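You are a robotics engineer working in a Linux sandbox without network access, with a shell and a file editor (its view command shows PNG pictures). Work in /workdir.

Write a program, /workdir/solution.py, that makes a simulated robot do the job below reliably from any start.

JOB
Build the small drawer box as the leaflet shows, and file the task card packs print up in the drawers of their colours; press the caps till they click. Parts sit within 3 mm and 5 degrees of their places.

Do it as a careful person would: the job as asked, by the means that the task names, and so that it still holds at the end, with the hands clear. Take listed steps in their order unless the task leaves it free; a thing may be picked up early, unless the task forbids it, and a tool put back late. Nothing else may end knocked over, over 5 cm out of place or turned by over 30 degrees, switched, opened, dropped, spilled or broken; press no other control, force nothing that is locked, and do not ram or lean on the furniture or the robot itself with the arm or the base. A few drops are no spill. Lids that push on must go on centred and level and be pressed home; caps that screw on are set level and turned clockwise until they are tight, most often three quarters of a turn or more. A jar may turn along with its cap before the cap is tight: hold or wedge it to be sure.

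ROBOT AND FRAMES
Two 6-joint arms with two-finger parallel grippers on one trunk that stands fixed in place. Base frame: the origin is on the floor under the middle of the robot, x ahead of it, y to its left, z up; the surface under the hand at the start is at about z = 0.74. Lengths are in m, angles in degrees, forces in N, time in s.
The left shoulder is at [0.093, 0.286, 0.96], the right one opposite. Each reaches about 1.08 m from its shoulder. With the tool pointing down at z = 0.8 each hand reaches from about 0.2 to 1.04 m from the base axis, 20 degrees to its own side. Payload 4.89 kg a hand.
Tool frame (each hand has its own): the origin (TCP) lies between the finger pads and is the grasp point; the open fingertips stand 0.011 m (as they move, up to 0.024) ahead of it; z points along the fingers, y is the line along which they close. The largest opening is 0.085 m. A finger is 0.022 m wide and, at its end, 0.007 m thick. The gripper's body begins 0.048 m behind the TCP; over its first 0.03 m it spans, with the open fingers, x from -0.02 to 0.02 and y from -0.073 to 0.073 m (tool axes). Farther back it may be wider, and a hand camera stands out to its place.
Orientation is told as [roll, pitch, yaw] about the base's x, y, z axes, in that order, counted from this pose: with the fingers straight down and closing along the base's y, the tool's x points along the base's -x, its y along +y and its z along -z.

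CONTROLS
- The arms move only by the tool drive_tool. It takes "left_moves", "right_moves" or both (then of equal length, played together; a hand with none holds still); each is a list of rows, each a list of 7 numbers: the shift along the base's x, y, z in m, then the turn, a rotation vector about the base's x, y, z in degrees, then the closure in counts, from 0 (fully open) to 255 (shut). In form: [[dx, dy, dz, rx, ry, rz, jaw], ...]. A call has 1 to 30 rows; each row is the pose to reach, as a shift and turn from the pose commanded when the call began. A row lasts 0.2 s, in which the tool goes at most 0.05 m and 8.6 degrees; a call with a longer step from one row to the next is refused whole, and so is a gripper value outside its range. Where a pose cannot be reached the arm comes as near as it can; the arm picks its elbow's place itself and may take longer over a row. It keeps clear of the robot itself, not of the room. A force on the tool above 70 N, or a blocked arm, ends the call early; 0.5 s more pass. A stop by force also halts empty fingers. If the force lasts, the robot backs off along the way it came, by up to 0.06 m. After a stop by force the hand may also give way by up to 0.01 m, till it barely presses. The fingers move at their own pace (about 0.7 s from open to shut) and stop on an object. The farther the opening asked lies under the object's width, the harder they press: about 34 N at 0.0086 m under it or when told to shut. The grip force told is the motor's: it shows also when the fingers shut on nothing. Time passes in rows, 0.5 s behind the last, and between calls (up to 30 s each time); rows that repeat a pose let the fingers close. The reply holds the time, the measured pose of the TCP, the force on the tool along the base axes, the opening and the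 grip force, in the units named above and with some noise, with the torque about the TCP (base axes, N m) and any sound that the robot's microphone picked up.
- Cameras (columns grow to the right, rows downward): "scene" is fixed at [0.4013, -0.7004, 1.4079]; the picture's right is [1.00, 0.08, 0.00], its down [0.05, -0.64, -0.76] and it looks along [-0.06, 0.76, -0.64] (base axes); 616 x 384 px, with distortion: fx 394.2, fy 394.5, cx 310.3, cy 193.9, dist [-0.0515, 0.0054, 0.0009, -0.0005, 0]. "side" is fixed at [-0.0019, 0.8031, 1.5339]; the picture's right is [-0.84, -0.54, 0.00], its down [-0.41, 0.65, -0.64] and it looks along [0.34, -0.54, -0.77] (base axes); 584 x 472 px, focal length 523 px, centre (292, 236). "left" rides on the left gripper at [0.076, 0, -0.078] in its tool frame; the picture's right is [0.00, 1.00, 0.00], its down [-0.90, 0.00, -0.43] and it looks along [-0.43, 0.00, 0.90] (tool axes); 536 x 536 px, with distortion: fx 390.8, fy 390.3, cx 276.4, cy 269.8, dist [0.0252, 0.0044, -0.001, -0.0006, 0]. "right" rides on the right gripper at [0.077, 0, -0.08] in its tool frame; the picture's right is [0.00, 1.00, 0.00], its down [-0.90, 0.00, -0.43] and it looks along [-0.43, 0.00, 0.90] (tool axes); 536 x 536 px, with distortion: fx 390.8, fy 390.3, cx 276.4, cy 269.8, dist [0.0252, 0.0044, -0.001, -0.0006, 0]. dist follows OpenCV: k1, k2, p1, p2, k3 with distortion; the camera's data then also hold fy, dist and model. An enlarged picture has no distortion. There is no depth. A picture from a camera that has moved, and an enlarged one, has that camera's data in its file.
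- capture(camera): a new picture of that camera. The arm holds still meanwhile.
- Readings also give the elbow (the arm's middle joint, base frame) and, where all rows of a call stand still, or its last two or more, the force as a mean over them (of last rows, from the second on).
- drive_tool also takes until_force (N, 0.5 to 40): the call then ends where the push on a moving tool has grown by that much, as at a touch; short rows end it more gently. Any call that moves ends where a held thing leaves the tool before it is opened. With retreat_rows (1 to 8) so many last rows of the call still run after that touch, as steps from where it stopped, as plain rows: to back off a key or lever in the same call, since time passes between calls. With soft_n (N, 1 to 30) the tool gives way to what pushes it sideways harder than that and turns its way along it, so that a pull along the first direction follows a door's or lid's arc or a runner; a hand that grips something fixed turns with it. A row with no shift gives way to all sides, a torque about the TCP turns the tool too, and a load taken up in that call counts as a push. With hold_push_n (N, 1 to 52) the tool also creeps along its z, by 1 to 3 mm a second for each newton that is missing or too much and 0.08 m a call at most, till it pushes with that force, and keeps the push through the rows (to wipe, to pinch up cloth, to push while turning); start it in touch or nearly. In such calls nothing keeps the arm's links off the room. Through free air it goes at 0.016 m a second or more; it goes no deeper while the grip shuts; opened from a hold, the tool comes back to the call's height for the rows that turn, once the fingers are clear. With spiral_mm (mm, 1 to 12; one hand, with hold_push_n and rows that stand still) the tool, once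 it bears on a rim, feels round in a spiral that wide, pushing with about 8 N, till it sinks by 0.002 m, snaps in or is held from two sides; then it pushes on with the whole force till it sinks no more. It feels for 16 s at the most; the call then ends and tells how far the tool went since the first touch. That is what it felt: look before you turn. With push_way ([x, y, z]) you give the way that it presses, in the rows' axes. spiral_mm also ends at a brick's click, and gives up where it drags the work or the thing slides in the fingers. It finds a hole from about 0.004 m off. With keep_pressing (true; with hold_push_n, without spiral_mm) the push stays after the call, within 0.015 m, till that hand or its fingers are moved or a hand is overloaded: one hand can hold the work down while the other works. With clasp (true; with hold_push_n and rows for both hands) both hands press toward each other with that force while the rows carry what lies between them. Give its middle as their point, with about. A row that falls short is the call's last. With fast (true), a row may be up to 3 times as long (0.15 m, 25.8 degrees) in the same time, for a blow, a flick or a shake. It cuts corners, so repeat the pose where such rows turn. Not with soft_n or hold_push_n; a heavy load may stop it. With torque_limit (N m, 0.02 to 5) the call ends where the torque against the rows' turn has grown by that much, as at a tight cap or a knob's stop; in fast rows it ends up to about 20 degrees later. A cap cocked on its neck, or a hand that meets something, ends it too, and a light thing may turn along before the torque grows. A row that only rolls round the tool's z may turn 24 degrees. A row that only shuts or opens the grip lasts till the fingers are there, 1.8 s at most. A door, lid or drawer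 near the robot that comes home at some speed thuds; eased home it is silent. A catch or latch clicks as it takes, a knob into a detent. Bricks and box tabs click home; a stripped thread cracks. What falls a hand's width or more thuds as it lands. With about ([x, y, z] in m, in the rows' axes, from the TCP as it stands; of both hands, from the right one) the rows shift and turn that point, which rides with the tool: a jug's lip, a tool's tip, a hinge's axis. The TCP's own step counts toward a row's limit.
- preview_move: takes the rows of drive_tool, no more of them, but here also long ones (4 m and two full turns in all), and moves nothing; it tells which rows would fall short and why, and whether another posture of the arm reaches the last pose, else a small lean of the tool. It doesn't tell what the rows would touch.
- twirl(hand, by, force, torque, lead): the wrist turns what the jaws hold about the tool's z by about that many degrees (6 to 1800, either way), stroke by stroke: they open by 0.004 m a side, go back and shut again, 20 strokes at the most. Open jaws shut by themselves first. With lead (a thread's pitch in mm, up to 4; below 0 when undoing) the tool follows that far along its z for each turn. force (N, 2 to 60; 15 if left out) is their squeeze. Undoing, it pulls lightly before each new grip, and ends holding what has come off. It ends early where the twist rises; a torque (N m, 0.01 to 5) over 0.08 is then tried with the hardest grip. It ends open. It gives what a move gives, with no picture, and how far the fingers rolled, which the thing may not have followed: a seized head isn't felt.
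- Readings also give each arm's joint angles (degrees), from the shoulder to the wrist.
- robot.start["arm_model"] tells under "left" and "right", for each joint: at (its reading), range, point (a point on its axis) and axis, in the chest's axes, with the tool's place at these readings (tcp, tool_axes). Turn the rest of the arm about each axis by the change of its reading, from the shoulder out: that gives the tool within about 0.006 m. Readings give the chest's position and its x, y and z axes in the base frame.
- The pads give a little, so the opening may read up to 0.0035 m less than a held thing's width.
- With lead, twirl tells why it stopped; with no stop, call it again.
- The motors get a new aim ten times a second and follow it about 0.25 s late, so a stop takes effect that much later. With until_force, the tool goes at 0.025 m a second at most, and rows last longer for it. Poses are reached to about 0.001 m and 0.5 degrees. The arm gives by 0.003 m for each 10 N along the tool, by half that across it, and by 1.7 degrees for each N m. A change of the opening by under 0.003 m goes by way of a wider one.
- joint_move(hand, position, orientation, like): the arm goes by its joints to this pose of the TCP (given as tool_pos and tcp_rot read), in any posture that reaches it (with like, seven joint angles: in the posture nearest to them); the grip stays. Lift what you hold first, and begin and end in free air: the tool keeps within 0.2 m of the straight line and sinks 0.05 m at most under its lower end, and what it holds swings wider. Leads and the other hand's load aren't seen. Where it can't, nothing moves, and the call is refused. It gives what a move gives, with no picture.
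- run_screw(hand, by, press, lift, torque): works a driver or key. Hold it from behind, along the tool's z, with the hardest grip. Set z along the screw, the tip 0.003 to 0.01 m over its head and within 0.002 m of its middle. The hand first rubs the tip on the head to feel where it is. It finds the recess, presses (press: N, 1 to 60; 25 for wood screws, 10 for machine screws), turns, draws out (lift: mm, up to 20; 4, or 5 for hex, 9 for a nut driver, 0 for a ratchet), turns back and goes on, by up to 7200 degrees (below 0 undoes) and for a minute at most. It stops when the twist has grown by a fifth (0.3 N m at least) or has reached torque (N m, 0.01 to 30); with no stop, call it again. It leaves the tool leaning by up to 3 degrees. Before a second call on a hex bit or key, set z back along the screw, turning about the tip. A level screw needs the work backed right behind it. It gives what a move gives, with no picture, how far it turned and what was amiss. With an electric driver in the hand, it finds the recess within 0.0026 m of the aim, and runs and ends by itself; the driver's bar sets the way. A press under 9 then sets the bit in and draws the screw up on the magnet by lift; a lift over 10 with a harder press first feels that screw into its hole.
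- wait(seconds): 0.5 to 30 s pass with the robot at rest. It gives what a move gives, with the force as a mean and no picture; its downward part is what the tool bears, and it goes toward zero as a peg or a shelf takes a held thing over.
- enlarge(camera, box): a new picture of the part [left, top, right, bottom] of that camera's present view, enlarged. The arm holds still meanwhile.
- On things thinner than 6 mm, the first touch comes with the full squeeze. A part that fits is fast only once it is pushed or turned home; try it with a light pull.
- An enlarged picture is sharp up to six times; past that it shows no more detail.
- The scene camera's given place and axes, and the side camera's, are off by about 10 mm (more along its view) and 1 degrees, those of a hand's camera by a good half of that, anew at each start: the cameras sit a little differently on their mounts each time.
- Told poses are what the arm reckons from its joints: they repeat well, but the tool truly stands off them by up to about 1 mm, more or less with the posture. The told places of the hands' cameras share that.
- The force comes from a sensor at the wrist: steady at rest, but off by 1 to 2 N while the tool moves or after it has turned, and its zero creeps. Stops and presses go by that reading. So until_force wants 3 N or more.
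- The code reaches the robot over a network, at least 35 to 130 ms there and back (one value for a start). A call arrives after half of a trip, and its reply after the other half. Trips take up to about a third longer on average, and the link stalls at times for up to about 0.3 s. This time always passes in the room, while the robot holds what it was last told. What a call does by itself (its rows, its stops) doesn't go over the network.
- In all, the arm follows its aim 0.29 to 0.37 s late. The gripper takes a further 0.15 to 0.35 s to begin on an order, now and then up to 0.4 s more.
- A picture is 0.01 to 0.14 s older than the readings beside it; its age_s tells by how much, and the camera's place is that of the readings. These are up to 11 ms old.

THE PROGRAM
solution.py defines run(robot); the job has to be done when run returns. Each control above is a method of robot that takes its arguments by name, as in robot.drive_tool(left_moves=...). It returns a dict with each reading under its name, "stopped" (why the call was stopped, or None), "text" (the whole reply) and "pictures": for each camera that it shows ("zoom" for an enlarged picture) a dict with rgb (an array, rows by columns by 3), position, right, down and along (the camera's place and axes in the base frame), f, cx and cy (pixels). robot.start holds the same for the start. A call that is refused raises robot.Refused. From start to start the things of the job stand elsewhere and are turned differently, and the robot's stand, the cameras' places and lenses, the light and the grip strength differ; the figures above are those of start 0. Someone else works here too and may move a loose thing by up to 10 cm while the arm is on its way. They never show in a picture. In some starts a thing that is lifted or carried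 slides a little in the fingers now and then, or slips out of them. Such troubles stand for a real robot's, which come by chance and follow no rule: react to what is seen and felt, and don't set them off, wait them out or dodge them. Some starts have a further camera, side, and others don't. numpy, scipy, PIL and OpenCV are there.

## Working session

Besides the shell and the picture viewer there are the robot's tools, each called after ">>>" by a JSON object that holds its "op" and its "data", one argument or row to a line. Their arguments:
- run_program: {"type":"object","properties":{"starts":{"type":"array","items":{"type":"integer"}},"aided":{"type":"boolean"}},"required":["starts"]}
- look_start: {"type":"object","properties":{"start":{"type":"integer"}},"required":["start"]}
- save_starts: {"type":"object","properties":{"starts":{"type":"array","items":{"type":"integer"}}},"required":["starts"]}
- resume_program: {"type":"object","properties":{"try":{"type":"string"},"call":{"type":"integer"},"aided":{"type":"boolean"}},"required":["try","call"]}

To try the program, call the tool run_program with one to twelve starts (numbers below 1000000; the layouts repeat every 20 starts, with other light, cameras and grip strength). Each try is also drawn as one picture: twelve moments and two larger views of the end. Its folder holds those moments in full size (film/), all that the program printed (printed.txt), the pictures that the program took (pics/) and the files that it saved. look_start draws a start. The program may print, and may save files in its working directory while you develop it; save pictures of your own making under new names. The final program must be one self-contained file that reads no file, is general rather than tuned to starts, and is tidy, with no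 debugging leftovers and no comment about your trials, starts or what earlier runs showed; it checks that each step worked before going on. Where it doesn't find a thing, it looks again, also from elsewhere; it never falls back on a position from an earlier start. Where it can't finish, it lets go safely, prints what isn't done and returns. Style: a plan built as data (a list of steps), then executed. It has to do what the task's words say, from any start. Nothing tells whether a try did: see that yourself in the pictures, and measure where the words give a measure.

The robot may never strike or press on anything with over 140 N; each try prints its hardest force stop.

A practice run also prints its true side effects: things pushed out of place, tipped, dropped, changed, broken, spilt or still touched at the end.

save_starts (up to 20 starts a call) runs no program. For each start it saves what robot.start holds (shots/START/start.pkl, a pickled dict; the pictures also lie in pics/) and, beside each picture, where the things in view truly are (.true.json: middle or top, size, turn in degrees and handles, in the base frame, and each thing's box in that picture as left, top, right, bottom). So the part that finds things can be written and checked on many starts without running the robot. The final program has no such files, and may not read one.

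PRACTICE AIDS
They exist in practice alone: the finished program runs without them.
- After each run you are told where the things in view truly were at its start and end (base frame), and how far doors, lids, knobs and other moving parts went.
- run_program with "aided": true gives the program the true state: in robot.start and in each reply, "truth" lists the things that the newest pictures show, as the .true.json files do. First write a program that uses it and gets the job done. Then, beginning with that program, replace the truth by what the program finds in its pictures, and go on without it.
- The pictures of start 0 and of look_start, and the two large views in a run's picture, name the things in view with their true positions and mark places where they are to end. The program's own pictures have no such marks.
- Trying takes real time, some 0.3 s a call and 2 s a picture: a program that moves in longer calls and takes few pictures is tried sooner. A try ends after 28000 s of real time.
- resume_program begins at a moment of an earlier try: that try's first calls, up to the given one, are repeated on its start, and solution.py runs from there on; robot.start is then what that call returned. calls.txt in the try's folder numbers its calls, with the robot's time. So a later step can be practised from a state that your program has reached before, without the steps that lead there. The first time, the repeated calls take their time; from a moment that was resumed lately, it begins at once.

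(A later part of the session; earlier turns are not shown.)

```bash
cd /workdir; cat src/e_bench.py
```

```text
# ---------------------------------------------------------------- the bench

# Where each camera stands to see the whole table: x, y to its own side, z, yaw and lean.
SURVEY = ((370, 410, 1210, 0, 25), (620, 420, 1220, 0, 25), (500, 300, 1180, -60, 10), (640, 190, 1230, 0, 28),
          (400, 160, 1200, 0, 25), (360, 170, 1200, 0, -8), (400, 50, 1200, 0, -5))
HOVER, SAFE = 65.0, 1040.0


@dataclass(eq=False)
class Thing:
    """A part or a fixture; its offset counts from what carries it, else from the base.

    bound holds the carrier and the seat that it was last brought to, fast whether it has clicked there,
    and misses how often in a row it could not be picked up.
    """
    kind: Kind
    colour: str = None
    offset: np.ndarray = None
    carrier: object = None
    lost: bool = True
    bound: tuple = None
    fast: bool = False
    misses: int = 0

    @property
    def name(self):
        return f"{self.colour} {self.kind.name}" if self.colour else self.kind.name

    @property
    def pose(self):
        return self.carrier.pose @ self.offset if self.carrier else self.offset

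    def put(self, pose, carrier=None):
        self.offset, self.carrier, self.lost = inverse(carrier.pose) @ pose if carrier else pose, carrier, False

    def bed(self):
        if self.kind not in (SIDE, BACK):
            self.put(bedded(self.kind, self.pose), self.carrier)

    def rides_on(self, other):
        return self is other or self.carrier is other or isinstance(self.carrier, Thing) and self.carrier.rides_on(other)

    def hull(self, margin=0.0):
        return apply(self.pose, corners(self.kind.bounds + [[-margin], [margin]]))

    def holds(self, other):
        """Whether the other thing reaches into this one."""
        points = apply(inverse(self.pose) @ other.pose, skin(other.kind.bounds, 8))
        return ((points > self.kind.bounds[0] + 2) & (points < self.kind.bounds[1] - 2)).all(axis=1).any()

    def distances(self, points):
        solids = self.kind.bounds[None] if self.kind in (DRAWER, CAP, RACK) else self.kind.shape.solids
        return clearances(solids, apply(inverse(self.pose), points))


def lies_at(thing, pose, slack=2.6, swing=4.5):
    error = inverse(pose) @ thing.pose
    twist = 0 if thing.kind is CAP else wrap(yaw_of(error), thing.kind.period)
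    return (np.linalg.norm(apply(error, thing.kind.middle) - thing.kind.middle) < slack
            and np.hypot(tilt_of(error), twist) < swing)


def fixture(name, solid, pose):
    return Thing(Kind(name, Shape([solid], []), []), offset=pose, lost=False)


def find_leaflet(spots, views):
    """The leaflet on its stand: the widest steep plane that these spots lie in."""
    spots = spots[(np.abs(spots[:, 2] - TABLE - 180) < 145) & (np.abs(spots[:, 1] - 80) < 450)]
    sparse = spots[np.unique(np.round(spots / 20), axis=0, return_index=True)[1]]
    best = []
    for a, b, c in np.random.default_rng(0).choice(sparse, (3000, 3)) if len(sparse) else []:
        normal = unit(np.cross(b - a, c - a))
        near = sparse[np.abs((sparse - a) @ normal) < 4]
        if 0.3 < abs(normal[2]) < 0.7 and len(near) > len(best):
            best = near
    if len(best) < 10:
        raise Setback("the leaflet is not to be seen")
    normal = np.linalg.svd(best - best.mean(axis=0), full_matrices=False)[2][2]
    normal *= np.sign(normal[2])
    across = unit(np.cross([0, 0, 1], normal))
    pose = shift(*best.mean(axis=0))
    pose[:3, :3] = np.c_[across, np.cross(normal, across), normal]
    pose = pose @ shift(y=(TABLE - pose[2, 3]) / pose[2, 1])
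    # The navy plan view in the bottom row tells where the sheet lies within its plane.
    offsets = np.arange(-180, 181, 4)
    points = np.array([apply(pose @ shift(x), LEAFLET_PLAN_VIEW) for x in offsets])
    navy = sum(sample(np.float32(tinted(view, "navy") * view.open_area), view.project(points)) for view in views)
    return Thing(LEAFLET, offset=pose @ shift(offsets[navy.mean(axis=1).argmax()]), lost=False)


def find_boards(views, middle):
    """The wooden boards that lie on the table round this point."""
    wood = np.uint8(chart(views, "wood", None, TABLE + BOARD) > 0.5)
    wood = cv2.morphologyEx(wood, cv2.MORPH_OPEN, np.ones((5, 5), np.uint8))
    count, labels = cv2.connectedComponents(cv2.dilate(wood, np.ones((5, 5), np.uint8)))
    boards = []
    for label in range(1, count):
        cells = np.argwhere((labels == label) & (wood > 0))[:, ::-1] * CELL + CHART_CORNER
        centre, size, yaw = cv2.minAreaRect(np.float32(cells))
        if len(cells) > 1500 and max(size) < 500 and np.linalg.norm(centre - middle) < 500:
            boards.append(fixture("board", box(size[0] / 2 + 1, size[1] / 2 + 1, (0, BOARD - 1)), level(*centre, TABLE, yaw)))
    return boards


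class Bench:
    """The two hands, and what is known of the things on the table."""

    def __init__(self, robot):
        self.hands = [Hand(robot, "left"), Hand(robot, "right")]
        self.frame, self.plate, self.back = Thing(FRAME), Thing(PLATE), Thing(BACK)
        self.sides, self.caps = [Thing(SIDE) for _ in SIDES], [Thing(CAP) for _ in PINS]
        self.drawers = {colour: Thing(DRAWER, colour) for colour in COLOURS}
        self.packs = {colour: [Thing(PACK, colour) for _ in SIDES] for colour in COLOURS}
        self.parts = [self.plate, self.frame, self.back, *self.sides, *self.drawers.values(),
                      *itertools.chain(*self.packs.values()), *self.caps]
        self.boards, self.racks, self.leaflet, self.site, self.area = [], [], None, None, None
        self.tried = Counter()

    # -- room

    def around(self, *ignored):
        """Everything whose place is known, without these and what they carry."""
        return [thing for thing in (*self.parts, *self.boards, *self.racks, self.leaflet)
                if thing and thing.offset is not None and not any(thing.rides_on(other) for other in ignored if other)]

    def riders(self, carrier):
        return [thing for thing in self.parts if thing.carrier is carrier]

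    def known(self):
        return [thing for thing in self.around(*self.boards, *self.racks) if not thing.lost]

    def screens(self, thing):
        """What may hide this thing from a camera."""
        return [(other.kind.shape, other.pose) for other in self.known() if other is not thing]

    def gaps(self, points, *ignored):
        """How near these points come to each thing, where that is under 50 mm."""
        gaps = [50.0]
        for thing in self.around(*ignored):
            hull = thing.hull(50)
            near = points[((points > hull.min(axis=0)) & (points < hull.max(axis=0))).all(axis=1)]
            if len(near):
                gaps.append(thing.distances(near).min())
        return np.array(gaps)

    def path(self, hand, start, goal):
        """Poses that go up, over everything in the way and down to the goal; a load stays as low as it can."""
        def clearance(a, b):
            poses = between(raised(a, -a[2, 3]), raised(b, -b[2, 3]), 25, 9)
            points = np.vstack([part for pose in poses for part in (hand.body(pose, gap)[::2], apply(pose, load))])
            lowest = max(floor, TABLE + 25 - points[:, 2].min())
            return next((z for z in np.arange(lowest, 1200, 15) if self.gaps(points + [0, 0, z], hand).min() > margin), 1200)

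        ends = start[2, 3], goal[2, 3]
        gap, margin, floor = (hand.gap, 22, min(ends)) if hand.load else (FULL_GAP, 30, max(ends))
        load = apply(hand.load.offset, skin(hand.load.kind.bounds, 12)) if hand.load else np.zeros((1, 3))
        way = [start, *hand.swing(start, raised(goal, ends[0] - ends[1]))]
        heights = np.array([ends[0], *map(clearance, way, way[1:]), ends[1]])
        heights = np.minimum(np.maximum.accumulate(heights), np.maximum.accumulate(heights[::-1])[::-1])
        poses = [start]
        for pose, z in zip([*way[1:], goal], heights[1:]):
            if abs(z - poses[-1][2, 3]) > 0.1:
                corner = raised(poses[-1], z - poses[-1][2, 3])
                poses += [poses[-1], *between(poses[-1], corner, 45, 8), corner]
            poses.append(raised(pose, z - pose[2, 3]))
        return [*poses[1:], goal]

    def route(self, hand, goal):
        """Takes the hand to the goal, if need be by way of open air or after standing it straight; gives whether it can."""
        straight = self.hover(hand, tool_pose(*hand.pose[:3, 3], yaw_of(hand.pose @ DOWN)))
        for via in ([], [tool_pose(450, 220 * hand.side, SAFE)], [straight])[:2 + (tilt_of(hand.pose @ DOWN) > 42)]:
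            poses = [pose for a, b in zip([hand.pose, *via], [*via, goal]) for pose in self.path(hand, a, b)]
            if hand.follows(poses):
                hand.drive(poses)
                return True
        return False

    def make_way(self, hand):
        for other in sorted(self.hands, key=lambda other: other.pose[2, 3]):
            if other is not hand and distance(other.pose, other.rest) > 30:
                self.route(other, other.rest)

    def travel(self, hand, goal):
        self.make_way(hand)
        if not self.route(hand, goal):
            raise Setback(f"the {hand.name} hand finds no way")

    def hover(self, hand, tool):
        """The tool drawn back upward till its fingers have room to open fully."""
        poses = [backed(tool, way) for way in np.arange(HOVER, 200, 15)]
        return next((pose for pose in poses if all(self.gaps(hand.body(pose, gap)).min() > 8 for gap in (8, 45, FULL_GAP))), poses[0])

    def rise(self, hand):
        hand.move(self.hover(hand, hand.pose), step=25, rest=0)
        hand.grip(FULL_GAP)

    # -- looking

    def peer(self, hand, pose):
        """Takes the open hand to a place to look from, if it can go there."""
        if self.gaps(hand.body(pose, FULL_GAP)).min() < 35:
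            return False
        self.make_way(hand)
        hand.set_gap(FULL_GAP)
        return self.route(hand, pose)

    def look_at(self, thing, count=2, margin=15.0, hand=None):
        """Pictures of the thing and this much round it, from directions that differ."""
        middle, screens = apply(thing.pose, thing.kind.middle), self.screens(thing)
        marks = apply(thing.pose, skin(thing.kind.bounds, 30))
        options = []
        for arm, yaw, lean, far in itertools.product([hand] if hand else self.hands, range(0, 360, 30), (0, 12, 26, 40), (0, 70)):
            pose = tool_pose(*middle, yaw, lean) @ shift(*-arm.mount[:3, 3])
            back = (pose @ arm.mount)[:3, :3] @ [0, 0.12, -1]
            pose = shift(*back * (max(1.7 * (thing.kind.radius + margin) + 70, (SAFE - pose[2, 3]) / back[2]) + far)) @ pose
            if arm.reaches(pose) and abs(arm.wrist(pose)) < 125:
                eye = (pose @ arm.mount)[:3, 3]
                hidden = np.mean(np.any([shape.hides(place, eye, marks) for shape, place in screens] or [[0]], axis=0))
                cost = 10 * hidden + far / 90 + np.linalg.norm(middle[:2] - arm.base) / 150
                options.append((cost, arm, pose, unit(eye - middle)))
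        views, ways = [], []
        while options and len(views) < count:
            options.sort(key=lambda o: o[0] + angle(o[1].pose, o[2]) / 90 + sum(
                12 * max(0, 0.6 - np.linalg.norm(o[3] - way)) + 3 * (o[1] is not view.hand) for way, view in zip(ways, views)))
            _, arm, pose, way = options.pop(0)
            if self.peer(arm, pose):
                views.append(arm.look(thing.hull(margin)))
                ways.append(way)
        return views

    def confirm(self, thing, views, method=settle):
        """Whether the views show the thing about where it is thought to be; if so, its place is put right."""
        found = method(thing.kind, thing.pose, views, self.screens(thing))
        good = convincing(thing, found, views, self.screens(thing))
        if good:
            thing.put(found.pose, thing.carrier)
        return good

    def taken(self, kind, pose):
        """Whether a known thing is where a part in this pose would be."""
        points = apply(pose, [kind.middle, [0, 0, 5]])
        return any(other.distances(points).min() < 3 or np.linalg.norm(points[0] - apply(other.pose, other.kind.middle)) < 14
                   for other in self.known() if other.kind is kind or other.kind is not DRAWER)

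    def spot(self, things, views):
        """Looks for lost things of one sort in these views, and once more at each doubtful place."""
        def remoteness(pose):
            return min(min([distance(pose, other.pose) for other in self.parts if not other.lost], default=0), 300) / 1500

        kind, colour = things[0].kind, things[0].colour
        candidates = [(likeness - remoteness(pose), pose) for likeness, pose in search(kind, colour, views)]
        candidates = sorted((entry for entry in candidates if entry[0] > 0.3 and not self.taken(kind, entry[1])), key=lambda entry: -entry[0])
        fits = [(likeness, identify(kind, pose, views, self.screens(None))) for likeness, pose in candidates[:2 * len(things) + 1]]
        for likeness, found in sorted(fits, key=lambda entry: -entry[0] - entry[1].support):
            thing = next((thing for thing in things if thing.lost), None)
            if thing and likeness + found.support > 0.9 and not self.taken(kind, found.pose):
                candidate = Thing(kind, colour, found.pose)
                if likeness < (0.72 if kind is CAP else 0.55) or found.support < 0.7 or tilt_of(found.pose) > 45:
                    nearer = self.look_at(candidate)
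                    found = identify(kind, found.pose, nearer, self.screens(None))
                    if not convincing(candidate, found, nearer, self.screens(None)):
                        continue
                thing.put(found.pose)
        return not any(thing.lost for thing in things)

    def overview(self, hand):
        """Pictures of this hand's half of the table, each time from slightly other places."""
        aside = 25 * wrap(self.tried[hand], 3)
        self.tried[hand] += 1
        poses = [tool_pose(x + aside, y * hand.side + 40 + aside, z, yaw * hand.side, lean) for x, y, z, yaw, lean in SURVEY]
        return [hand.look() for pose in poses if self.peer(hand, pose @ shift(*-CAMERA_MOUNT[:3, 3]))]

    def trace(self, thing, views):
        """Looks in these views for a thing that may have come to lie in any way."""
        kind, screens = thing.kind, self.screens(thing)
        alike = [apply(other.pose, corners(solid)) for other in self.known() for solid in other.kind.shape.solids
                 if not other.rides_on(thing) and (other.colour == thing.colour or other is self.leaflet)]
        fits = []
        for pose in (*locate(kind, thing.colour, views, screens, alike, thing.pose), thing.pose):
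            found = refine(kind, pose, views, screens)
            if not self.taken(kind, found.pose) and convincing(thing, found, views, screens):
                fits.append(found)
                if found.support > 0.8:
                    break
        if fits:
            thing.put(max(fits, key=lambda found: found.count * (found.support - 0.5)).pose)
        return bool(fits)

    def find_again(self, thing):
        """Finds a thing that is not where it was: in its seat, round that place or anywhere on the table."""
        place = Thing(thing.kind, offset=level(*thing.pose[:2, 3], TABLE))
        if thing.bound:
            seated = Thing(thing.kind, thing.colour, thing.bound[1], thing.bound[0])
            if distance(seated.pose, raised(place.pose, seated.pose[2, 3] - TABLE)) < 60:
                for carrier in dict.fromkeys((self.frame, seated.carrier)):
                    if self.confirm(carrier, self.look_at(carrier), sweep):
                        carrier.bed()
                found = close_look(thing.kind, seated.pose, self.look_at(seated, 3), self.screens(thing))
                if found.support > 0.75:
                    thing.put(found.pose, seated.carrier)
                    return
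        thing.put(thing.pose)
        thing.lost = True
        views = self.look_at(place, 4, max(30, 170 - thing.kind.radius))
        if self.riders(thing) and self.confirm(thing, views, sweep) or thing is not self.frame and self.trace(thing, views):
            return
        if not self.spot([thing], views) and not self.spot([thing], [view for hand in self.hands for view in self.overview(hand)]):
            raise Setback(f"the {thing.name} is not to be seen")

    # -- handling

    def ways(self, thing, start, goals, holds):
        """Each hand, grip and goal by which the thing can go on from this pose; those with the most room come first."""
        def crowding(hand, pose, grip, *gaps):
            tool = pose @ grip.pose
            leaving = np.vstack([hand.body(backed(tool, way), gaps[0])[way % 3::3] for way in (12, 25, 41)])
            points = np.vstack([leaving, *(hand.body(tool, gap) for gap in gaps)])
            if points[:, 2].min() < TABLE - 0.5 or thing.kind is SIDE and thing.distances(leaving).min() < 0.5:
                return np.inf
            room = self.gaps(points, thing)
            return np.inf if room.min() < 0.5 else np.sum((12 - room).clip(0) ** 2) / 10 + max(0, tilt_of(tool @ DOWN) - 35) / 5

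        def suits(hand, tool):
            return tilt_of(tool @ DOWN) < 68 and hand.reaches(tool) and hand.reaches(raised(tool, HOVER))

        options = []
        for grip, hand in itertools.product(holds, self.hands):
            tool = start @ grip.pose
            if suits(hand, tool) and any(tilt_of(goal @ grip.pose @ DOWN) < 68 for goal in goals):
                cost = grip.cost + 2 * self.tried[thing, grip] ** 2 + crowding(hand, start, grip, grip.opening, grip.width)
                cost += abs(hand.wrist(tool)) / 120 + np.linalg.norm(tool[:2, 3] - hand.base) / 100
                options += [[cost + abs(hand.wrist(goal @ grip.pose)) / 60, False, hand, grip, goal]
                            for goal in goals if cost < np.inf and suits(hand, goal @ grip.pose)]
        offered = Counter()
        while options:
            options.sort(key=lambda option: option[0])
            cost, complete, hand, grip, goal = options.pop(0)
            if not complete and offered[hand, grip] < 3:
                options.append([cost + crowding(hand, goal, grip, min(grip.width + 8, FULL_GAP)), True, hand, grip, goal])
            elif cost < np.inf and offered[hand, grip] < 3:
                offered[hand, grip] += 1
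                yield hand, grip, goal

    def manages(self, hand, first, second):
        """Whether the arm can go to the first pose, with a little to spare, and on to the second."""
        self.make_way(hand)
        return hand.follows([*hand.swing(hand.pose, first)[::-3][::-1], raised(first, -6), *hand.swing(first, second)[::-3][::-1]])

    def choose(self, thing, goals, holds):
        """The best hand, grip and goal that the arm can manage, if there are such."""
        return next(((hand, grip, goal) for hand, grip, goal in itertools.islice(self.ways(thing, thing.pose, goals, holds), 40)
                     if self.manages(hand, thing.pose @ grip.pose, goal @ grip.pose)), None)

    def come_to(self, thing, goal, touches):
        """Brings an open hand over the best of these touches; gives both."""
        choice = self.choose(thing, [goal], touches)
        if not choice:
            raise Setback(f"the {thing.name} is out of reach")
        hand, touch, _ = choice
        hand.set_gap(FULL_GAP)
        self.travel(hand, self.hover(hand, thing.pose @ touch.pose))
        return hand, touch

    def approach(self, thing, hand, grip):
        """Brings the open fingers round the thing; gives whether it is still there between them."""
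        hand.set_gap(FULL_GAP)
        self.travel(hand, self.hover(hand, thing.pose @ grip.pose))
        thought = thing.pose
        if not self.confirm(thing, [hand.look(thing.hull(12))], close_look):
            return False
        if not lies_at(thing, thought, 15, 15):
            raise Setback(f"the {thing.name} lies otherwise than it seemed")
        thing.bed()
        tool = thing.pose @ grip.pose
        hand.grip(grip.opening)
        hand.move(backed(tool, min(thing.hull()[:, 2].max() + 35 - tool[2, 3], HOVER)), rest=0, until_force=10)
        if not hand.stopped:
            hand.move(tool, step=10, until_force=8)
        if distance(hand.pose, tool) < 2.5 and self.stays(thing, hand.look()):
            return True
        self.rise(hand)
        return False

    def stays(self, thing, view, slack=3.5):
        found = fit(thing.kind.shape, thing.pose, [view], (2, 2, 1, 1, 1, 2), self.screens(thing))
        return found.evidence > -20 and distance(found.pose, thing.pose) < slack

    def take(self, thing, goals, holds):
        """Grips the thing so that it can go to one of the goals; gives the hand and that goal, if there are such."""
        thing.bed()
        choice = self.choose(thing, goals, holds)
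        if not choice:
            return None
        hand, grip, goal = choice
        self.tried[thing, grip] += 1
        if not self.approach(thing, hand, grip):
            self.lose(thing, "is not where it was seen")
        hand.grip(0)
        if abs(hand.gap - grip.width + 1) > 3.5:
            hand.grip(grip.opening)
            self.rise(hand)
            self.lose(thing, "is not between the fingers")
        seen = apply(inverse(hand.pose), (thing.pose @ grip.pose)[:3, 3])
        thing.put(hand.pose @ shift(seen[0]) @ inverse(grip.pose), hand)
        hand.load, hand.source = thing, hand.pose
        return hand, goal

    def lose(self, thing, why):
        thing.lost = True
        raise Setback(f"the {thing.name} {why}")

    def check_load(self, hand, *views):
        """Measures how the held thing sits in the fingers, also where it has slid down or aside between them."""
        def measure(slide):
            return fit(thing.kind.shape, thing.pose @ pads @ slide @ inverse(pads), views, (2, 0.4, 2, 0.7, 3, 0.7),
                       self.screens(thing), axes=pads @ inverse(slide))

        def likeliest(slides):
            return max(map(measure, slides), key=lambda found: min(found.support, found.count / 30)
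                       - distance(found.pose @ pads, thing.pose @ pads) / 400 - angle(found.pose, thing.pose) / 150)

        thing = hand.load
        pads = inverse(thing.offset) @ shift(z=15)
        sags = [shift(*hand.pose[2, :3] * [-way, 0, -way]) for way in range(0, 19, 3)]
        found = likeliest(sags)
        if found.support < 0.8:
            found = likeliest(sag @ shift(x) @ turn(y=tip) for sag in sags[::2] for x in range(-12, 13, 6) for tip in range(-20, 21, 10))
        if found.support < 0.6:
            raise Setback(f"the {thing.name} does not sit in the fingers as it should")
        thing.put(found.pose, hand)

    def release(self, hand, carrier=None, wider=14.0):
        thing, hand.load = hand.load, None
        thing.put(thing.pose, carrier)
        hand.grip(min(hand.gap + wider, FULL_GAP))
```

```bash
cd /workdir; sed -n 1,345p src/f_job.py
```

```text
# ---------------------------------------------------------------- places

LANE = Kind("lane", Shape([box(88, 76, (0, 30)), box(66, (-184, 0), (0, 30))], []), [])
BACK_SLOT = shift(0, 47.5, FLOOR)
SIDE_SLOTS = (shift(58.75, 0, FLOOR), level(-58.75, 0, FLOOR, 180))
SHELVES = [shift(z=FLOOR + PITCH * k) for k in range(len(COLOURS))]
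AJAR = (-58, -58, -58, -5)
POCKETS = [shift(25.5 * side, 0, 4.5) for side in SIDES]
DROP = 6.0
PLATE_SEAT = shift(z=POST_TOP)
CAP_SEATS = [shift(x, y, POST_TOP + 6.5) for x, y in PINS]


def holding(hand, pose):
    """The tool's pose that gives the held thing this pose."""
    return pose @ inverse(hand.load.offset)


def upright(pose, height=0.0):
    """The pose stood straight, about the point at this height on its axis."""
    return level(*apply(pose, [0, 0, height]), yaw_of(pose)) @ shift(z=-height)


def on_runners(offset):
    """A drawer's pose in the frame, set to the height at which it lies on the front ends of the nearest runners."""
    return raised(offset, -wrap(apply(offset, [0, -43 - offset[1, 3], 0])[2] - FLOOR, PITCH))


def turns(thing, pose):
    """All the poses in which the thing is the same as in this one."""
    return [pose @ turn(z=yaw) for yaw in range(0, 360, thing.kind.period)]


def table_area(bench):
    """The part of the table that is sure to be there: all between the things, and back to the leaflet's stand."""
    points = [point[:2] for thing in bench.parts + bench.boards for point in thing.hull()]
    points += [(bench.leaflet.pose[0, 3] + 170, point[1]) for board in bench.boards for point in board.hull()]
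    return cv2.convexHull(np.float32(points))


def on_table(bench, points):
    return all(cv2.pointPolygonTest(bench.area, point[:2].tolist(), False) >= 0 for point in points)


def in_lane(bench, site):
    lane = Thing(LANE, offset=site)
    return [thing for thing in bench.parts if thing is not bench.frame and not thing.carrier
            and lane.distances(apply(thing.pose, skin(thing.kind.bounds, 15))).min() < 0]


def choose_site(bench):
    """Where the frame can stand on the bare table with its front to the robot and room for a drawer before it."""
    floor, tall = patch(70, 60, 3, 20), skin(FRAME.bounds, 30)
    x, y = bench.frame.pose[:2, 3]
    options = []
    for dx, dy in itertools.product(range(-140, 141, 20), range(-130, 131, 10)):
        site = level(x + dx, y + dy, TABLE, -90)
        flat = min([50, *(board.distances(apply(site, floor)).min() for board in bench.boards)])
        room = min(thing.distances(apply(site, tall)).min() for thing in (bench.leaflet, bench.back, *bench.sides))
        if flat > 10 and room > 25 and site[0, 3] > 390 and on_table(bench, apply(site, corners(BASE))):
            reach = min(340, *(np.linalg.norm(apply(site, [0, -170, 0])[:2] - hand.base) for hand in bench.hands))
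            ease = min(flat, 30) / 15 + min(room, 70) / 25 + site[0, 3] / 200 + reach / 30
            options.append((len(in_lane(bench, site)) - ease, site))
    if not options:
        raise Setback("there is no room to build the box")
    return min(options, key=lambda option: option[0])[1]


def free_places(bench, thing):
    """Roomy, flat and near places where the thing could be laid, each turned every way."""
    lane, reach = Thing(LANE, offset=bench.site), np.linalg.norm(thing.kind.bounds[1, :2])
    low, high = bench.area[:, 0].min(axis=0), bench.area[:, 0].max(axis=0)
    spots = patch((max(low[0], 240), high[0]), (low[1], high[1]), TABLE + 10, 12)
    rooms = np.min([other.distances(spots) - 30 * (other.hull()[:, 2].max() > TABLE + 60)
                    for other in (lane, *bench.around(thing, *bench.boards))], axis=0) - reach
    options = []
    for spot, room in zip(spots[rooms > 2], rooms[rooms > 2]):
        if on_table(bench, dots(ring(*spot, reach), 50)):
            rim = dots(ring(*spot[:2], TABLE + 3, max(reach, 40)), 20)
            on_board = np.any([board.distances(rim) < 0 for board in bench.boards] or [[False]], axis=0)
            cramped = min(np.linalg.norm(spot[:2] - hand.base) for hand in bench.hands) < 295
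            cost = np.linalg.norm(spot - thing.pose[:3, 3]) / 15 - min(room, 25) + 25 * (on_board.any() != on_board.all()) + 25 * cramped
            options.append((cost, level(*spot[:2], TABLE + BOARD * on_board.any(), yaw_of(thing.pose))))
    places = []
    for _, place in sorted(options, key=lambda option: option[0]):
        if len(places) < 3 and all(distance(place, other) > 20 for other in places):
            places.append(place)
    return [place @ turn(z=yaw) for place in places for yaw in range(0, 360, 45)]


def free_racks(bench):
    """Places for the back panel, which can't stand by itself: the slots that the side panels have left."""
    return [level(*rack.pose[:2, 3], TABLE + BOARD, yaw_of(rack.pose) + yaw) for rack in bench.racks[1:] for yaw in ACROSS
            if not any(map(rack.holds, bench.sides))]


# ---------------------------------------------------------------- carrying

def lift(bench, hand):
    """Lifts the held thing; a drawer that reaches into the frame is drawn out of it first."""
    inside = apply(inverse(bench.frame.pose), hand.load.hull())
    if hand.load.kind is DRAWER and bench.frame.holds(hand.load):
        hand.move(shift(*bench.frame.pose[:2, 1] * (-66 - inside[:, 1].max()), 0.5) @ hand.pose, step=5)
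        hand.source = hand.pose
    hand.move(raised(hand.pose, 30), step=12, rest=0)


def lay_down(bench, hand, goal):
    """Sets the held thing down and looks whether it stands there."""
    thing = hand.load
    bench.travel(hand, holding(hand, raised(goal, 40)))
    bench.check_load(hand, hand.look(thing.hull(10)))
    hand.move(holding(hand, raised(goal, 30)), rest=1)
    hand.move(holding(hand, raised(goal, -1.5)), step=2.5, until_force=5)
    if hand.stopped and hand.body(hand.pose, hand.gap)[:, 2].min() < thing.hull()[:, 2].min() + 1:
        hand.move(raised(hand.pose, 1.5), rest=0)
    bench.release(hand)
    thing.put(goal)
    bench.rise(hand)
    if not bench.confirm(thing, [hand.look(thing.hull(12))], close_look):
        bench.lose(thing, "does not lie where it was put")


def slides(bench, thing):
    """Poses with more room round them that the thing can slide to, the best first."""
    def depths(move):
        return np.array([other.distances(points + move).min() for other in others]).clip(None, 0)

    def room(move):
        middle = apply(shift(*move) @ thing.pose, [thing.kind.middle])
        return -sum(max(0, (125 if other.hull()[:, 2].max() > TABLE + 60 else 60) - other.distances(middle)[0])
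                    for other in others if not other.carrier and other not in bench.boards) - np.linalg.norm(move) / 8

    others, points = bench.around(thing), apply(thing.pose, skin(thing.kind.blocks[0][1], 10))
    points[points[:, 2] < TABLE + 4, 2] = TABLE + 2.5
    moves, rest = [], np.zeros(3)
    for yaw in range(0, 360, 20):
        for move in apply(turn(z=yaw), patch((10, 120), 0, 0, 10)):
            if (depths(move) < depths(rest) - 1.5).any() or not on_table(bench, [points.mean(axis=0) + move]):
                break
            moves += [move] * bool(room(move) > room(rest) + 15)
    return [shift(*move) @ thing.pose for move in sorted(moves, key=room, reverse=True)]


def drag_clear(bench, thing):
    """Drags the thing toward the open with the shut fingertips pressed on it; gives whether there is a way."""
    points, areas = facets(thing.kind.blocks[0][1], 28)
    tops = points[np.sign(points - thing.kind.centre) * unit(areas) @ thing.pose[2, :3] > 0.55]
    touches = [Grip(inverse(thing.pose) @ tool_pose(*apply(raised(thing.pose, 12), top), yaw, lean) @ shift(z=-fingertip(0)),
                    0, 0, np.linalg.norm(top - thing.kind.centre) / 6 + lean / 15)
               for top in tops for yaw in range(0, 360, 45) for lean in (0, 22, 44)]
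    choice = bench.choose(thing, slides(bench, thing)[:5], touches)
    if choice:
        hand, touch = bench.come_to(thing, choice[2], [choice[1]])
        hand.grip(0)
        hand.move(raised(thing.pose @ touch.pose, -25), step=4, rest=0, until_force=4)
        if hand.stopped and distance(hand.pose, thing.pose @ touch.pose) < 22:
            hand.move(choice[2] @ inverse(thing.pose) @ hand.pose, step=2.5, rest=0, hold_push_n=6, push_way=[0, 0, -1])
            thing.put(choice[2])
        bench.rise(hand)
    return bool(choice)


def draw_box_forward(bench):
    """Pushes the box toward the robot by its back panel, to free what lies behind it."""
    frame, goal = bench.frame, bench.frame.pose @ shift(y=-55)
    hand, shove = bench.come_to(frame, goal, SHOVES)
    hand.grip(shove.opening)
    hand.move(frame.pose @ shove.pose, step=10, until_force=8)
    if not hand.stopped:
        hand.move(goal @ shift(y=-10) @ shove.pose, step=4, until_force=12)
        frame.put(frame.pose @ shift(y=min(0, 10 - distance(hand.pose, frame.pose @ shove.pose))))
        hand.move(frame.pose @ shift(y=6) @ shove.pose, rest=0)
    bench.rise(hand)
    measure_frame(bench, bench.look_at(frame))


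def lay_aside(bench, thing, handy=lambda place: True):
    """Lays the thing at a free place: in its best way and handy if that can be done, else in the next best way."""
    kind, places = thing.kind, free_racks(bench) if thing.kind is BACK else free_places(bench, thing)
    rests = [[place @ kind.resting(spin) for place in places for spin in spins] for spins in kind.rests]
    best = list(filter(handy, rests[0]))
    for goals, holds in ((best, kind.grips), *((goals, kind.all_grips) for goals in (best, *rests))):
        taken = bench.take(thing, [raised(goal, DROP) for goal in goals], holds)
        if taken:
            lift(bench, taken[0])
            return lay_down(bench, taken[0], raised(taken[1], -DROP))
    x, y, _ = apply(inverse(bench.frame.pose) @ thing.pose, kind.middle)
    behind = bench.back.carrier and distance(bench.frame.pose, bench.site) < 70 and y > 0 and 70 < np.hypot(x, y) < 190
    if (kind in (CAP, FRAME) or not drag_clear(bench, thing)) and behind:
        draw_box_forward(bench)
    bench.lose(thing, "is out of reach")


def fetch(bench, thing, goals, holds=None):
    """Lifts the thing so that it can go to one of the goals, by way of free places if these holds don't serve."""
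    for _ in range(4):
        thing.misses += 1
        taken = (not holds or thing.misses % 3) and bench.take(thing, goals, holds or thing.kind.grips)
        if taken:
            thing.misses = 0
            lift(bench, taken[0])
            return taken
        lay_aside(bench, thing, lambda place: any(bench.ways(thing, place, goals, holds or thing.kind.grips)))
        thing.misses = 0
    bench.lose(thing, "is out of reach")


def clear_lane(bench, site, wanted):
    for thing in in_lane(bench, site):
        if thing is not wanted:
            lay_aside(bench, thing)


def measure_frame(bench, views):
    frame = bench.frame
    if not bench.confirm(frame, views, sweep):
        bench.lose(frame, "is not where it was")
    frame.put(bedded(FRAME, upright(frame.pose, 70)))


def measure_drawer(bench, drawer, hand):
    """Measures the frame, the drawer in it and the packs in the drawer."""
    views = bench.look_at(drawer, margin=45, hand=hand)
    measure_frame(bench, views)
    for thing, method in ((drawer, settle), *((pack, settle_flat) for pack in bench.riders(drawer))):
        if not bench.confirm(thing, views, method):
            bench.lose(thing, "is not to be seen in its place")


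def prepare(bench, thing, goals, holds=None):
    """Measures the frame with the hand that is going to bring this thing to it."""
    choice = bench.choose(thing, goals, holds or thing.kind.grips)
    measure_frame(bench, bench.look_at(bench.frame, hand=choice and choice[0]))


def aim(bench, view):
    """Measures the frame, as far as it shows in a picture from the hand that holds a part over it."""
    frame = bench.frame
    found = fit(FRAME.shape, frame.pose, [view], (1.5, 1.5, 0.2, 0.2, 0.2, 0.7), bench.screens(frame), axes=PLATE_SEAT)
    if found.support > 0.6:
        frame.put(upright(found.pose, POST_TOP))
    elif found.count > 40:
        bench.lose(frame, "is not where it was")


def feel_in(hand, mouth, depth, offsets):
    """Lowers the held part from over the mouth into it, trying these offsets till it goes in.

    It always comes down in stages, because the joints have some play and settle only while they turn one way.
    """
    for offset in offsets:
        place = mouth @ shift(*offset)
        hand.move(holding(hand, raised(place, 14)), step=5, rest=0, until_force=10)
        for height in (7, 2):
            hand.move(holding(hand, raised(place, height)), step=5, rest=0, until_force=8)
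        hand.move(holding(hand, raised(place, -depth)), step=1.2, rest=1, until_force=5)
        if not hand.stopped:
            return shift(*offset)
    raise Setback(f"the {hand.load.name} does not go in")


def leave_seated(bench, hand, carrier, seat, wider=14.0):
    """Lets go of the held thing in its seat and measures how it sits."""
    thing = hand.load
    bench.release(hand, carrier, wider)
    thing.offset = seat
    bench.rise(hand)
    check_seated(bench, thing, seat, [hand.look(thing.hull(12))])


def check_seated(bench, thing, seat, views):
    """Measures the thing in these views and, unless they show it in its seat, along with its carrier in new ones."""
    method = settle_flat if thing.kind in (SIDE, BACK, PLATE) else settle
    if bench.confirm(thing, views, method) and lies_at(thing, thing.carrier.pose @ seat):
        return
    views = bench.look_at(thing, 3, 30)
    bench.confirm(thing.carrier, views, settle_flat)
    thing.offset = max(seat, thing.offset,
                       key=lambda guess: settle(thing.kind, thing.carrier.pose @ guess, views, bench.screens(thing)).evidence)
    if not bench.confirm(thing, views):
        bench.lose(thing, "is not to be seen in its place")
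    if not lies_at(thing, thing.carrier.pose @ seat):
        raise Setback(f"the {thing.name} does not sit in its place")


# ---------------------------------------------------------------- the steps

def put_back(bench):
    """Sets down what a hand still holds where it came from."""
    for hand in bench.hands:
        if hand.load:
            thing = hand.load
            if hand.gap > 1:
                bench.travel(hand, raised(hand.source, 50))
                hand.move(raised(hand.pose, TABLE - 1 - thing.hull()[:, 2].min()), step=4, until_force=8)
            bench.release(hand)
            thing.lost = True
            bench.rise(hand)


def hands_empty(bench):
    return not any(hand.load for hand in bench.hands)


def survey(bench):
    views, spots = [], []
    for hand in bench.hands:
        own = bench.overview(hand)
        hand.mount = CAMERA_MOUNT
        spots.append(calibrate(hand, own))
        hand.white = table_colour(own)
        views += own
    bench.leaflet = find_leaflet(np.vstack(spots), views)
    for name, things in itertools.groupby([thing for thing in bench.parts if thing.lost], lambda thing: thing.name):
        if name == SIDE.name:
            views += bench.look_at(bench.back, 2, 70)
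        if not bench.spot(list(things), views):
            raise Setback(f"a {name} is not to be seen")
    slots = [bench.back.pose @ turn(z=90), *(side.pose @ shift(SIDE.centre[0]) for side in bench.sides)]
    bench.racks = [Thing(RACK, offset=slot, lost=False) for slot in slots]
    bench.boards = find_boards(views, bench.frame.pose[:2, 3])
    bench.area = table_area(bench)
    bench.site = choose_site(bench)


def surveyed(bench):
    return bench.site is not None


def find_strays(bench):
    for thing in bench.parts:
        if thing.lost:
            bench.find_again(thing)
            if thing.bound and thing.bound[0].holds(thing):
                thing.put(thing.pose, thing.bound[0])


def all_found(bench):
    return not any(thing.lost for thing in bench.parts)


def stand_frame(bench):
```

```bash
cd /workdir; sed -n 345,700p src/f_job.py
```

```text
def stand_frame(bench):
    clear_lane(bench, bench.site, bench.frame)
    lay_down(bench, *fetch(bench, bench.frame, [bench.site]))


def frame_stands(bench):
    """Whether the frame is near enough to its site, which matters most before the panels and before the drawers."""
    leeway = {0: (8, 4), 3: (25, 10)}.get(len(bench.riders(bench.frame)), (150, 25))
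    return surveyed(bench) and lies_at(bench.frame, bench.site, *leeway)


def fit_panel(bench, panel, slot):
    """A fallen panel is taken by any grip that starts it in its grooves, and slides down the rest of the way."""
    def clear(height):
        return bench.gaps(hand.body(holding(hand, raised(goal, height)), hand.gap + 8), hand).min() > 0.5 + height / 15

    goals, holds = turns(panel, bench.frame.pose @ slot), None
    if not bench.choose(panel, goals, panel.kind.grips):
        goals, holds = [raised(pose, 60) for goal in goals for pose in panel.kind.turned(goal, FLIPS[:2])], panel.kind.all_grips
    if panel.kind is BACK or holds:
        prepare(bench, panel, goals, holds)
    hand, goal = fetch(bench, panel, goals, holds)
    panel.offset = min(panel.kind.turned(panel.offset, FLIPS), key=lambda offset: angle(holding(hand, goal) @ offset, bench.frame.pose @ slot))
    panel.bound = bench.frame, slot
    # Outside the frame the panel's near end stands out against the light table.
    bench.travel(hand, holding(hand, bench.frame.pose @ shift(*24 * unit(slot[:2, 3]), PIN_TOP + 4) @ slot))
    ends, whole = panel.hull(7), hand.look()
    bench.check_load(hand, whole, hand.look(ends if holds else ends[apply(inverse(hand.pose), ends)[:, 0] > 0]))
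    aim(bench, whole)
    goal = bench.frame.pose @ slot
    hand.move(holding(hand, raised(goal, PIN_TOP - 4)))
    offsets = [(0, 0), (0.6, 0), (-0.6, 0), (0, 0.9), (0, -0.9), (1.2, 0), (-1.2, 0), (0.6, 0.9), (-0.6, -0.9), (-0.6, 0.9), (0.6, -0.9)]
    goal = goal @ feel_in(hand, raised(goal, POST_TOP - FLOOR), 7, offsets if panel.kind is SIDE else [o[::-1] for o in offsets])
    goal = raised(goal, next(filter(clear, range(0, 70, 5)), 70) + 5 if holds else 0)
    hand.move(holding(hand, raised(goal, 4)), step=5, rest=0, until_force=15)
    hand.move(holding(hand, raised(goal, -5)), step=1.5, until_force=6)
    if panel.pose[2, 3] > bench.frame.pose[2, 3] + 100:
        raise Setback(f"the {panel.name} sticks in its grooves")
    leave_seated(bench, hand, bench.frame, slot)


def in_frame(bench, thing, seat):
    return thing.carrier is bench.frame and not thing.lost and lies_at(thing, bench.frame.pose @ seat)


def threading(shelf, side):
    """Poses in the frame that lead a drawer in with one back corner first.

    The corner goes to its post and down onto its runner, which line the drawer up before the rest follows.
    """
    high, dip = (3, 10) if shelf[2, 3] > FLOOR else (-0.3, -1)
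    stages = [(-3, -52, 8, 5, dip), (-3, -52, high, 5, dip), (-3, -40, high, 5, dip), (2, -40, high, 5, dip),
              (2, -40, high, 0, dip), (1, -40, -0.5, 0, dip), (0.5, -38, -0.3, 0, 0)]
    return [shelf @ shift((52.5 + x) * side, y, z) @ turn(z=yaw * side) @ turn(x=pitch) @ shift(-52.5 * side, -43.75)
            for x, y, z, yaw, pitch in stages]


def start_drawer(bench, drawer, shelf, ajar):
    """Brings the empty drawer so far onto its runners that it stays there."""
    frame, seat = bench.frame, shelf @ shift(y=ajar)
    drawer.bound = frame, seat
    if drawer.carrier:
        lay_aside(bench, drawer)
    clear_lane(bench, frame.pose, drawer)
    prepare(bench, drawer, [frame.pose @ seat], FRONT_GRIPS)
    hand, _ = fetch(bench, drawer, [frame.pose @ seat], FRONT_GRIPS)
    outside, gripped = frame.pose @ shelf @ shift(0, -122, 12), drawer.offset
    bench.travel(hand, holding(hand, outside))
    bench.check_load(hand, hand.look())
    if lies_at(drawer, hand.pose @ gripped, 1.5, 1.0):
        drawer.offset = gripped
    bench.tried[drawer] += 1
    way = [holding(hand, frame.pose @ pose) for pose in (*threading(shelf, SIDES[bench.tried[drawer] % 2]), raised(seat, 0.3))]
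    hand.move(way[0], step=10, rest=0)
    hand.drive(through(way, 4, 3), until_force=14)
    if hand.stopped or not bench.stays(frame, hand.look(), 7):
        hand.move(shift(*(outside[:2, 3] - drawer.pose[:2, 3])) @ hand.pose, step=5)
        bench.lose(frame, f"has caught the {drawer.name} at its opening")
    bench.release(hand, frame)
    bench.rise(hand)
    drawer.offset = seat @ turn(x=2)
    measure_drawer(bench, drawer, hand)


def on_shelf(bench, drawer, shelf, ajar):
    """Whether the drawer's back end lies on its runners."""
    if drawer.carrier is not bench.frame or drawer.lost:
        return False
    x, y, z = apply(inverse(shelf) @ drawer.offset, [0, 40, 0])
    return abs(x) < 6 and y > ajar + 25 and abs(z) < 7 and angle(drawer.offset, shelf) < 14


def measure_pack(bench, hand, pack):
    """Measures how the pack lies in its drawer, which should not have moved."""
    drawer, before = pack.carrier, pack.carrier.offset
    views = [hand.look(drawer.hull(5))]
    if not (bench.confirm(drawer, views) and distance(drawer.offset, before) < 2.5 and bench.confirm(pack, views, settle_flat)):
        drawer.offset = before
        bench.lose(pack, "is not to be seen in its place")


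def file_pack(bench, pack, drawer):
    """The fingers don't fit into the drawer, so the pack's far end is set down first and the held end let go."""
    def tilted(height):
        return drawer.pose @ pocket @ shift(0, 34.7 + height / 6, height) @ turn(x=-17) @ shift(y=-35)

    others = [other.pose for other in bench.riders(drawer) if other is not pack]
    pocket = max(POCKETS, key=lambda place: min((distance(drawer.pose @ place, other) for other in others), default=0))
    pack.bound, drawer.offset = (drawer, pocket), on_runners(drawer.offset)
    hand, goal = fetch(bench, pack, [tilted(7)], FOOT_GRIPS)
    bench.travel(hand, holding(hand, shift(*drawer.pose[:3, :3] @ [0, -38, 31]) @ goal))
    view = hand.look()
    bench.check_load(hand, view)
    if not bench.confirm(drawer, [view], settle_flat):
        bench.lose(drawer, "is not where it was")
    tools = [holding(hand, tilted(height)) for height in np.arange(0.5, 16, 0.5)]
    tool = next((tool for tool in tools if drawer.distances(hand.body(tool, hand.gap + 9)).min() > 1.8), None)
    if tool is None:
        raise Setback(f"the {pack.name} has slid too far in the fingers")
    past_runner = shift(*drawer.pose[:3, :3] @ -pocket[:3, 3] / 15) @ tool
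    hand.move(raised(past_runner, 34), step=15, rest=0)
    hand.move(raised(past_runner, 27), rest=0, until_force=6)
    hand.drive([*through([hand.pose, raised(tool, 18), tool], 4, 3), tool], until_force=4)
    if hand.stopped and distance(hand.pose, tool) > 4:
        bench.lose(drawer, "is in the way of the pack")
    bench.release(hand, drawer, 9)
    pack.offset = pocket
    bench.rise(hand)
    measure_pack(bench, hand, pack)


def filed(bench, pack, drawer):
    return pack.carrier is drawer and not pack.lost and any(lies_at(pack, drawer.pose @ pocket, 8, 9) for pocket in POCKETS)


def pocket_of(pack):
    """Where the pack should lie in its drawer; it will creep forward a little as the drawer is shut."""
    places = [pack.carrier.pose @ pocket @ shift(y=-pack.carrier.offset[1, 3] / 55) for pocket in POCKETS]
    return min(places, key=lambda place: distance(place, pack.pose))


def centre_pack(bench, pack, drawer):
    """Slides the pack to the middle of its pocket with two fingertips on its top."""
    hand, touch = bench.come_to(pack, pocket_of(pack), TOUCHES)
    measure_pack(bench, hand, pack)
    if not centred(bench, pack, drawer):
        hand.grip(touch.opening)
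        hand.move(pack.pose @ touch.pose, step=15, rest=0)
        hand.move(raised(hand.pose, -15), step=0.6, until_force=3)
        pressed = raised(hand.pose, -1.5)
        hand.drive(through([hand.pose, pressed, pocket_of(pack) @ inverse(pack.pose) @ pressed], 1, 1))
        pack.put(pocket_of(pack), drawer)
        bench.rise(hand)
        measure_pack(bench, hand, pack)


def centred(bench, pack, drawer):
    return filed(bench, pack, drawer) and lies_at(pack, pocket_of(pack), *((1.8, 3) if drawer.offset[1, 3] < -2.5 else (3, 5)))


def shut_drawer(bench, drawer, shelf):
    """Pushes the drawer home with a fingertip on each side of its knob.

    The fingers rise on the way, or the sagging drawer would jam; they go briskly, or the packs would creep.
    """
    def pushing(y):
        z = np.interp(y, [-66, -41, 0], [-14, 4, 6]) if shelf[2, 3] > FLOOR else 0
        return bench.frame.pose @ shelf @ shift(0, y, z) @ push

    def depth():
        return drawer.offset[1, 3]

    for push, hand in itertools.product(PUSHES, sorted(bench.hands, key=lambda hand: distance(hand.pose, drawer.pose))):
        if hand.reaches(pushing(-75)) and hand.reaches(pushing(0)) and bench.manages(hand, pushing(depth() - 16), pushing(0)):
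            break
    else:
        raise Setback(f"the {drawer.name} is out of reach")
    measure_drawer(bench, drawer, hand)
    bench.travel(hand, raised(pushing(depth() - 16), 50))
    hand.grip(36)
    hand.move(pushing(depth() - 12), step=15, rest=0, until_force=10)
    reach = 0.0
    for _ in range(4):
        hand.drive(map(pushing, np.arange(depth() - 8, -41, 4)), until_force=6)
        if not hand.stopped:
            hand.drive(map(pushing, np.arange(-7, max(depth(), -40), -10)[::-1]))
            hand.move(pushing(reach), step=3, until_force=6)
        felt = reach - distance(hand.pose, pushing(reach))
        drawer.offset = shelf @ shift(y=felt)
        hand.move(pushing(felt - 12), rest=0)
        if not bench.confirm(drawer, [hand.look()]) or depth() > -1.3:
            break
        reach = reach if felt < reach - 2 else min(reach - depth(), 4)
    hand.move(pushing(felt - 30), step=15, rest=0)
    bench.rise(hand)
    measure_drawer(bench, drawer, hand)


def is_shut(bench, drawer, shelf):
    return in_frame(bench, drawer, shelf) and drawer.offset[1, 3] > -1.8


def fit_plate(bench, plate, seat):
    prepare(bench, plate, turns(plate, bench.frame.pose @ seat))
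    hand, goal = fetch(bench, plate, turns(plate, bench.frame.pose @ seat))
    seat = inverse(bench.frame.pose) @ goal
    plate.bound = bench.frame, seat
    bench.travel(hand, holding(hand, raised(goal, 32)))
    bench.check_load(hand, hand.look())
    goal = goal @ feel_in(hand, raised(goal, PIN_TOP - POST_TOP), 7, [(0, 0), (1.5, 0), (-1.5, 0), (0, 1.5), (0, -1.5)])
    hand.move(holding(hand, raised(goal, -3)), step=2, until_force=8)
    leave_seated(bench, hand, bench.frame, seat)


def set_cap(bench, cap, seat):
    hand, goal = fetch(bench, cap, turns(cap, raised(bench.frame.pose @ seat, 10)))
    seat = inverse(bench.frame.pose) @ raised(goal, -10)
    cap.bound = bench.frame, seat
    # Held a little away from the camera, the cap leaves its pin in view.
    bench.travel(hand, holding(hand, raised(goal, 18)) @ shift(x=-14))
    bench.check_load(hand, hand.look(cap.hull(10)))
    aim(bench, hand.look())
    goal, clicks = bench.frame.pose @ seat, hand.clicks
    goal = goal @ feel_in(hand, raised(goal, PIN_TOP - seat[2, 3]), 5, [(0, 0), (1.4, 0), (-1.4, 0), (0, 1.4), (0, -1.4)])
    hand.move(holding(hand, raised(goal, -12)), step=1, until_force=14)
    cap.fast = hand.clicks > clicks
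    leave_seated(bench, hand, bench.frame, seat)


def press_cap(bench, cap):
    """Presses on the cap's top with the shut fingertips, each time a little harder."""
    hand, press = bench.come_to(cap, cap.pose, PRESSES)
    if not bench.confirm(cap, [hand.look(cap.hull(12))]):
        bench.lose(cap, "is not to be seen in its place")
    hand.grip(press.opening)
    hand.move(cap.pose @ press.pose, step=15)
    clicks = hand.clicks
    for push in (15, 22, 30):
        if not cap.fast:
            hand.move(raised(cap.pose @ press.pose, -24), step=1, until_force=push)
            cap.fast = hand.clicks > clicks
    bench.rise(hand)


def clicked(bench, cap):
    return cap.fast


def clear_hands(bench):
    bench.make_way(None)


def hands_clear(bench):
    return all(distance(hand.pose, hand.rest) < 30 for hand in bench.hands)


# ---------------------------------------------------------------- the plan

TRIES, ROUNDS = 8, 180


@dataclass(eq=False)
class Step:
    """What to do and how to tell that it is done; after as many failures as its patience, the next steps go ahead."""
    text: str
    action: object
    done: object
    arguments: tuple = ()
    patience: float = np.inf


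def make_plan(bench):
    plan = [Step("free the hands", put_back, hands_empty),
            Step("find the parts", survey, surveyed),
            Step("find what has moved", find_strays, all_found),
            Step("stand the frame with its front to the robot", stand_frame, frame_stands)]
    # A panel that has fallen may come within reach once the others are in.
    panels = list(zip(("back", "right side", "left side"), (bench.back, *bench.sides), (BACK_SLOT, *SIDE_SLOTS)))
    plan += [Step(f"slide in the {name} panel", fit_panel, in_frame, (panel, slot), patience)
             for patience in (3, np.inf) for name, panel, slot in panels]
    for colour, shelf, ajar in zip(COLOURS, SHELVES, AJAR):
        drawer, packs = bench.drawers[colour], list(enumerate(bench.packs[colour], 1))
        plan.append(Step(f"start the {colour} drawer on its runners", start_drawer, on_shelf, (drawer, shelf, ajar)))
        plan += [Step(f"file {colour} pack {k}", file_pack, filed, (pack, drawer)) for k, pack in packs]
        plan += [Step(f"centre {colour} pack {k}", centre_pack, centred, (pack, drawer), patience=5) for k, pack in packs]
        plan.append(Step(f"shut the {colour} drawer", shut_drawer, is_shut, (drawer, shelf)))
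    plan.append(Step("set the top plate on the pins", fit_plate, in_frame, (bench.plate, PLATE_SEAT)))
    for k, (cap, seat) in enumerate(zip(bench.caps, CAP_SEATS), 1):
        plan += [Step(f"set cap {k} on its pin", set_cap, in_frame, (cap, seat)),
                 Step(f"press cap {k} till it clicks", press_cap, clicked, (cap,), patience=3)]
    return plan + [Step("take the hands away", clear_hands, hands_clear)]


def run(robot):
    """Always does the first step of the plan that is not done, so a mishap leads back to the step that mends it."""
    def open_steps():
        return [step for step in plan if not step.done(bench, *step.arguments)]

    def attempt(step):
        try:
            step.action(bench, *step.arguments)
        except (Setback, robot.Refused) as setback:
            print(f"While trying to {step.text}: {setback}.")
        return step.done(bench, *step.arguments)

    bench = Bench(robot)
    plan, failures = make_plan(bench), Counter()
    for _ in range(ROUNDS):
        step = next((step for step in open_steps() if failures[step] < step.patience), None)
        if not step or failures[step] == TRIES:
            break
        failures[step] = 0 if attempt(step) else failures[step] + 1
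    for step in (plan[0], plan[-1]):
        if step in open_steps():
            attempt(step)
    undone = "; ".join(dict.fromkeys(step.text for step in open_steps()))
    print(f"Not done: {undone}." if undone else "The box is built and the packs are filed.")
```

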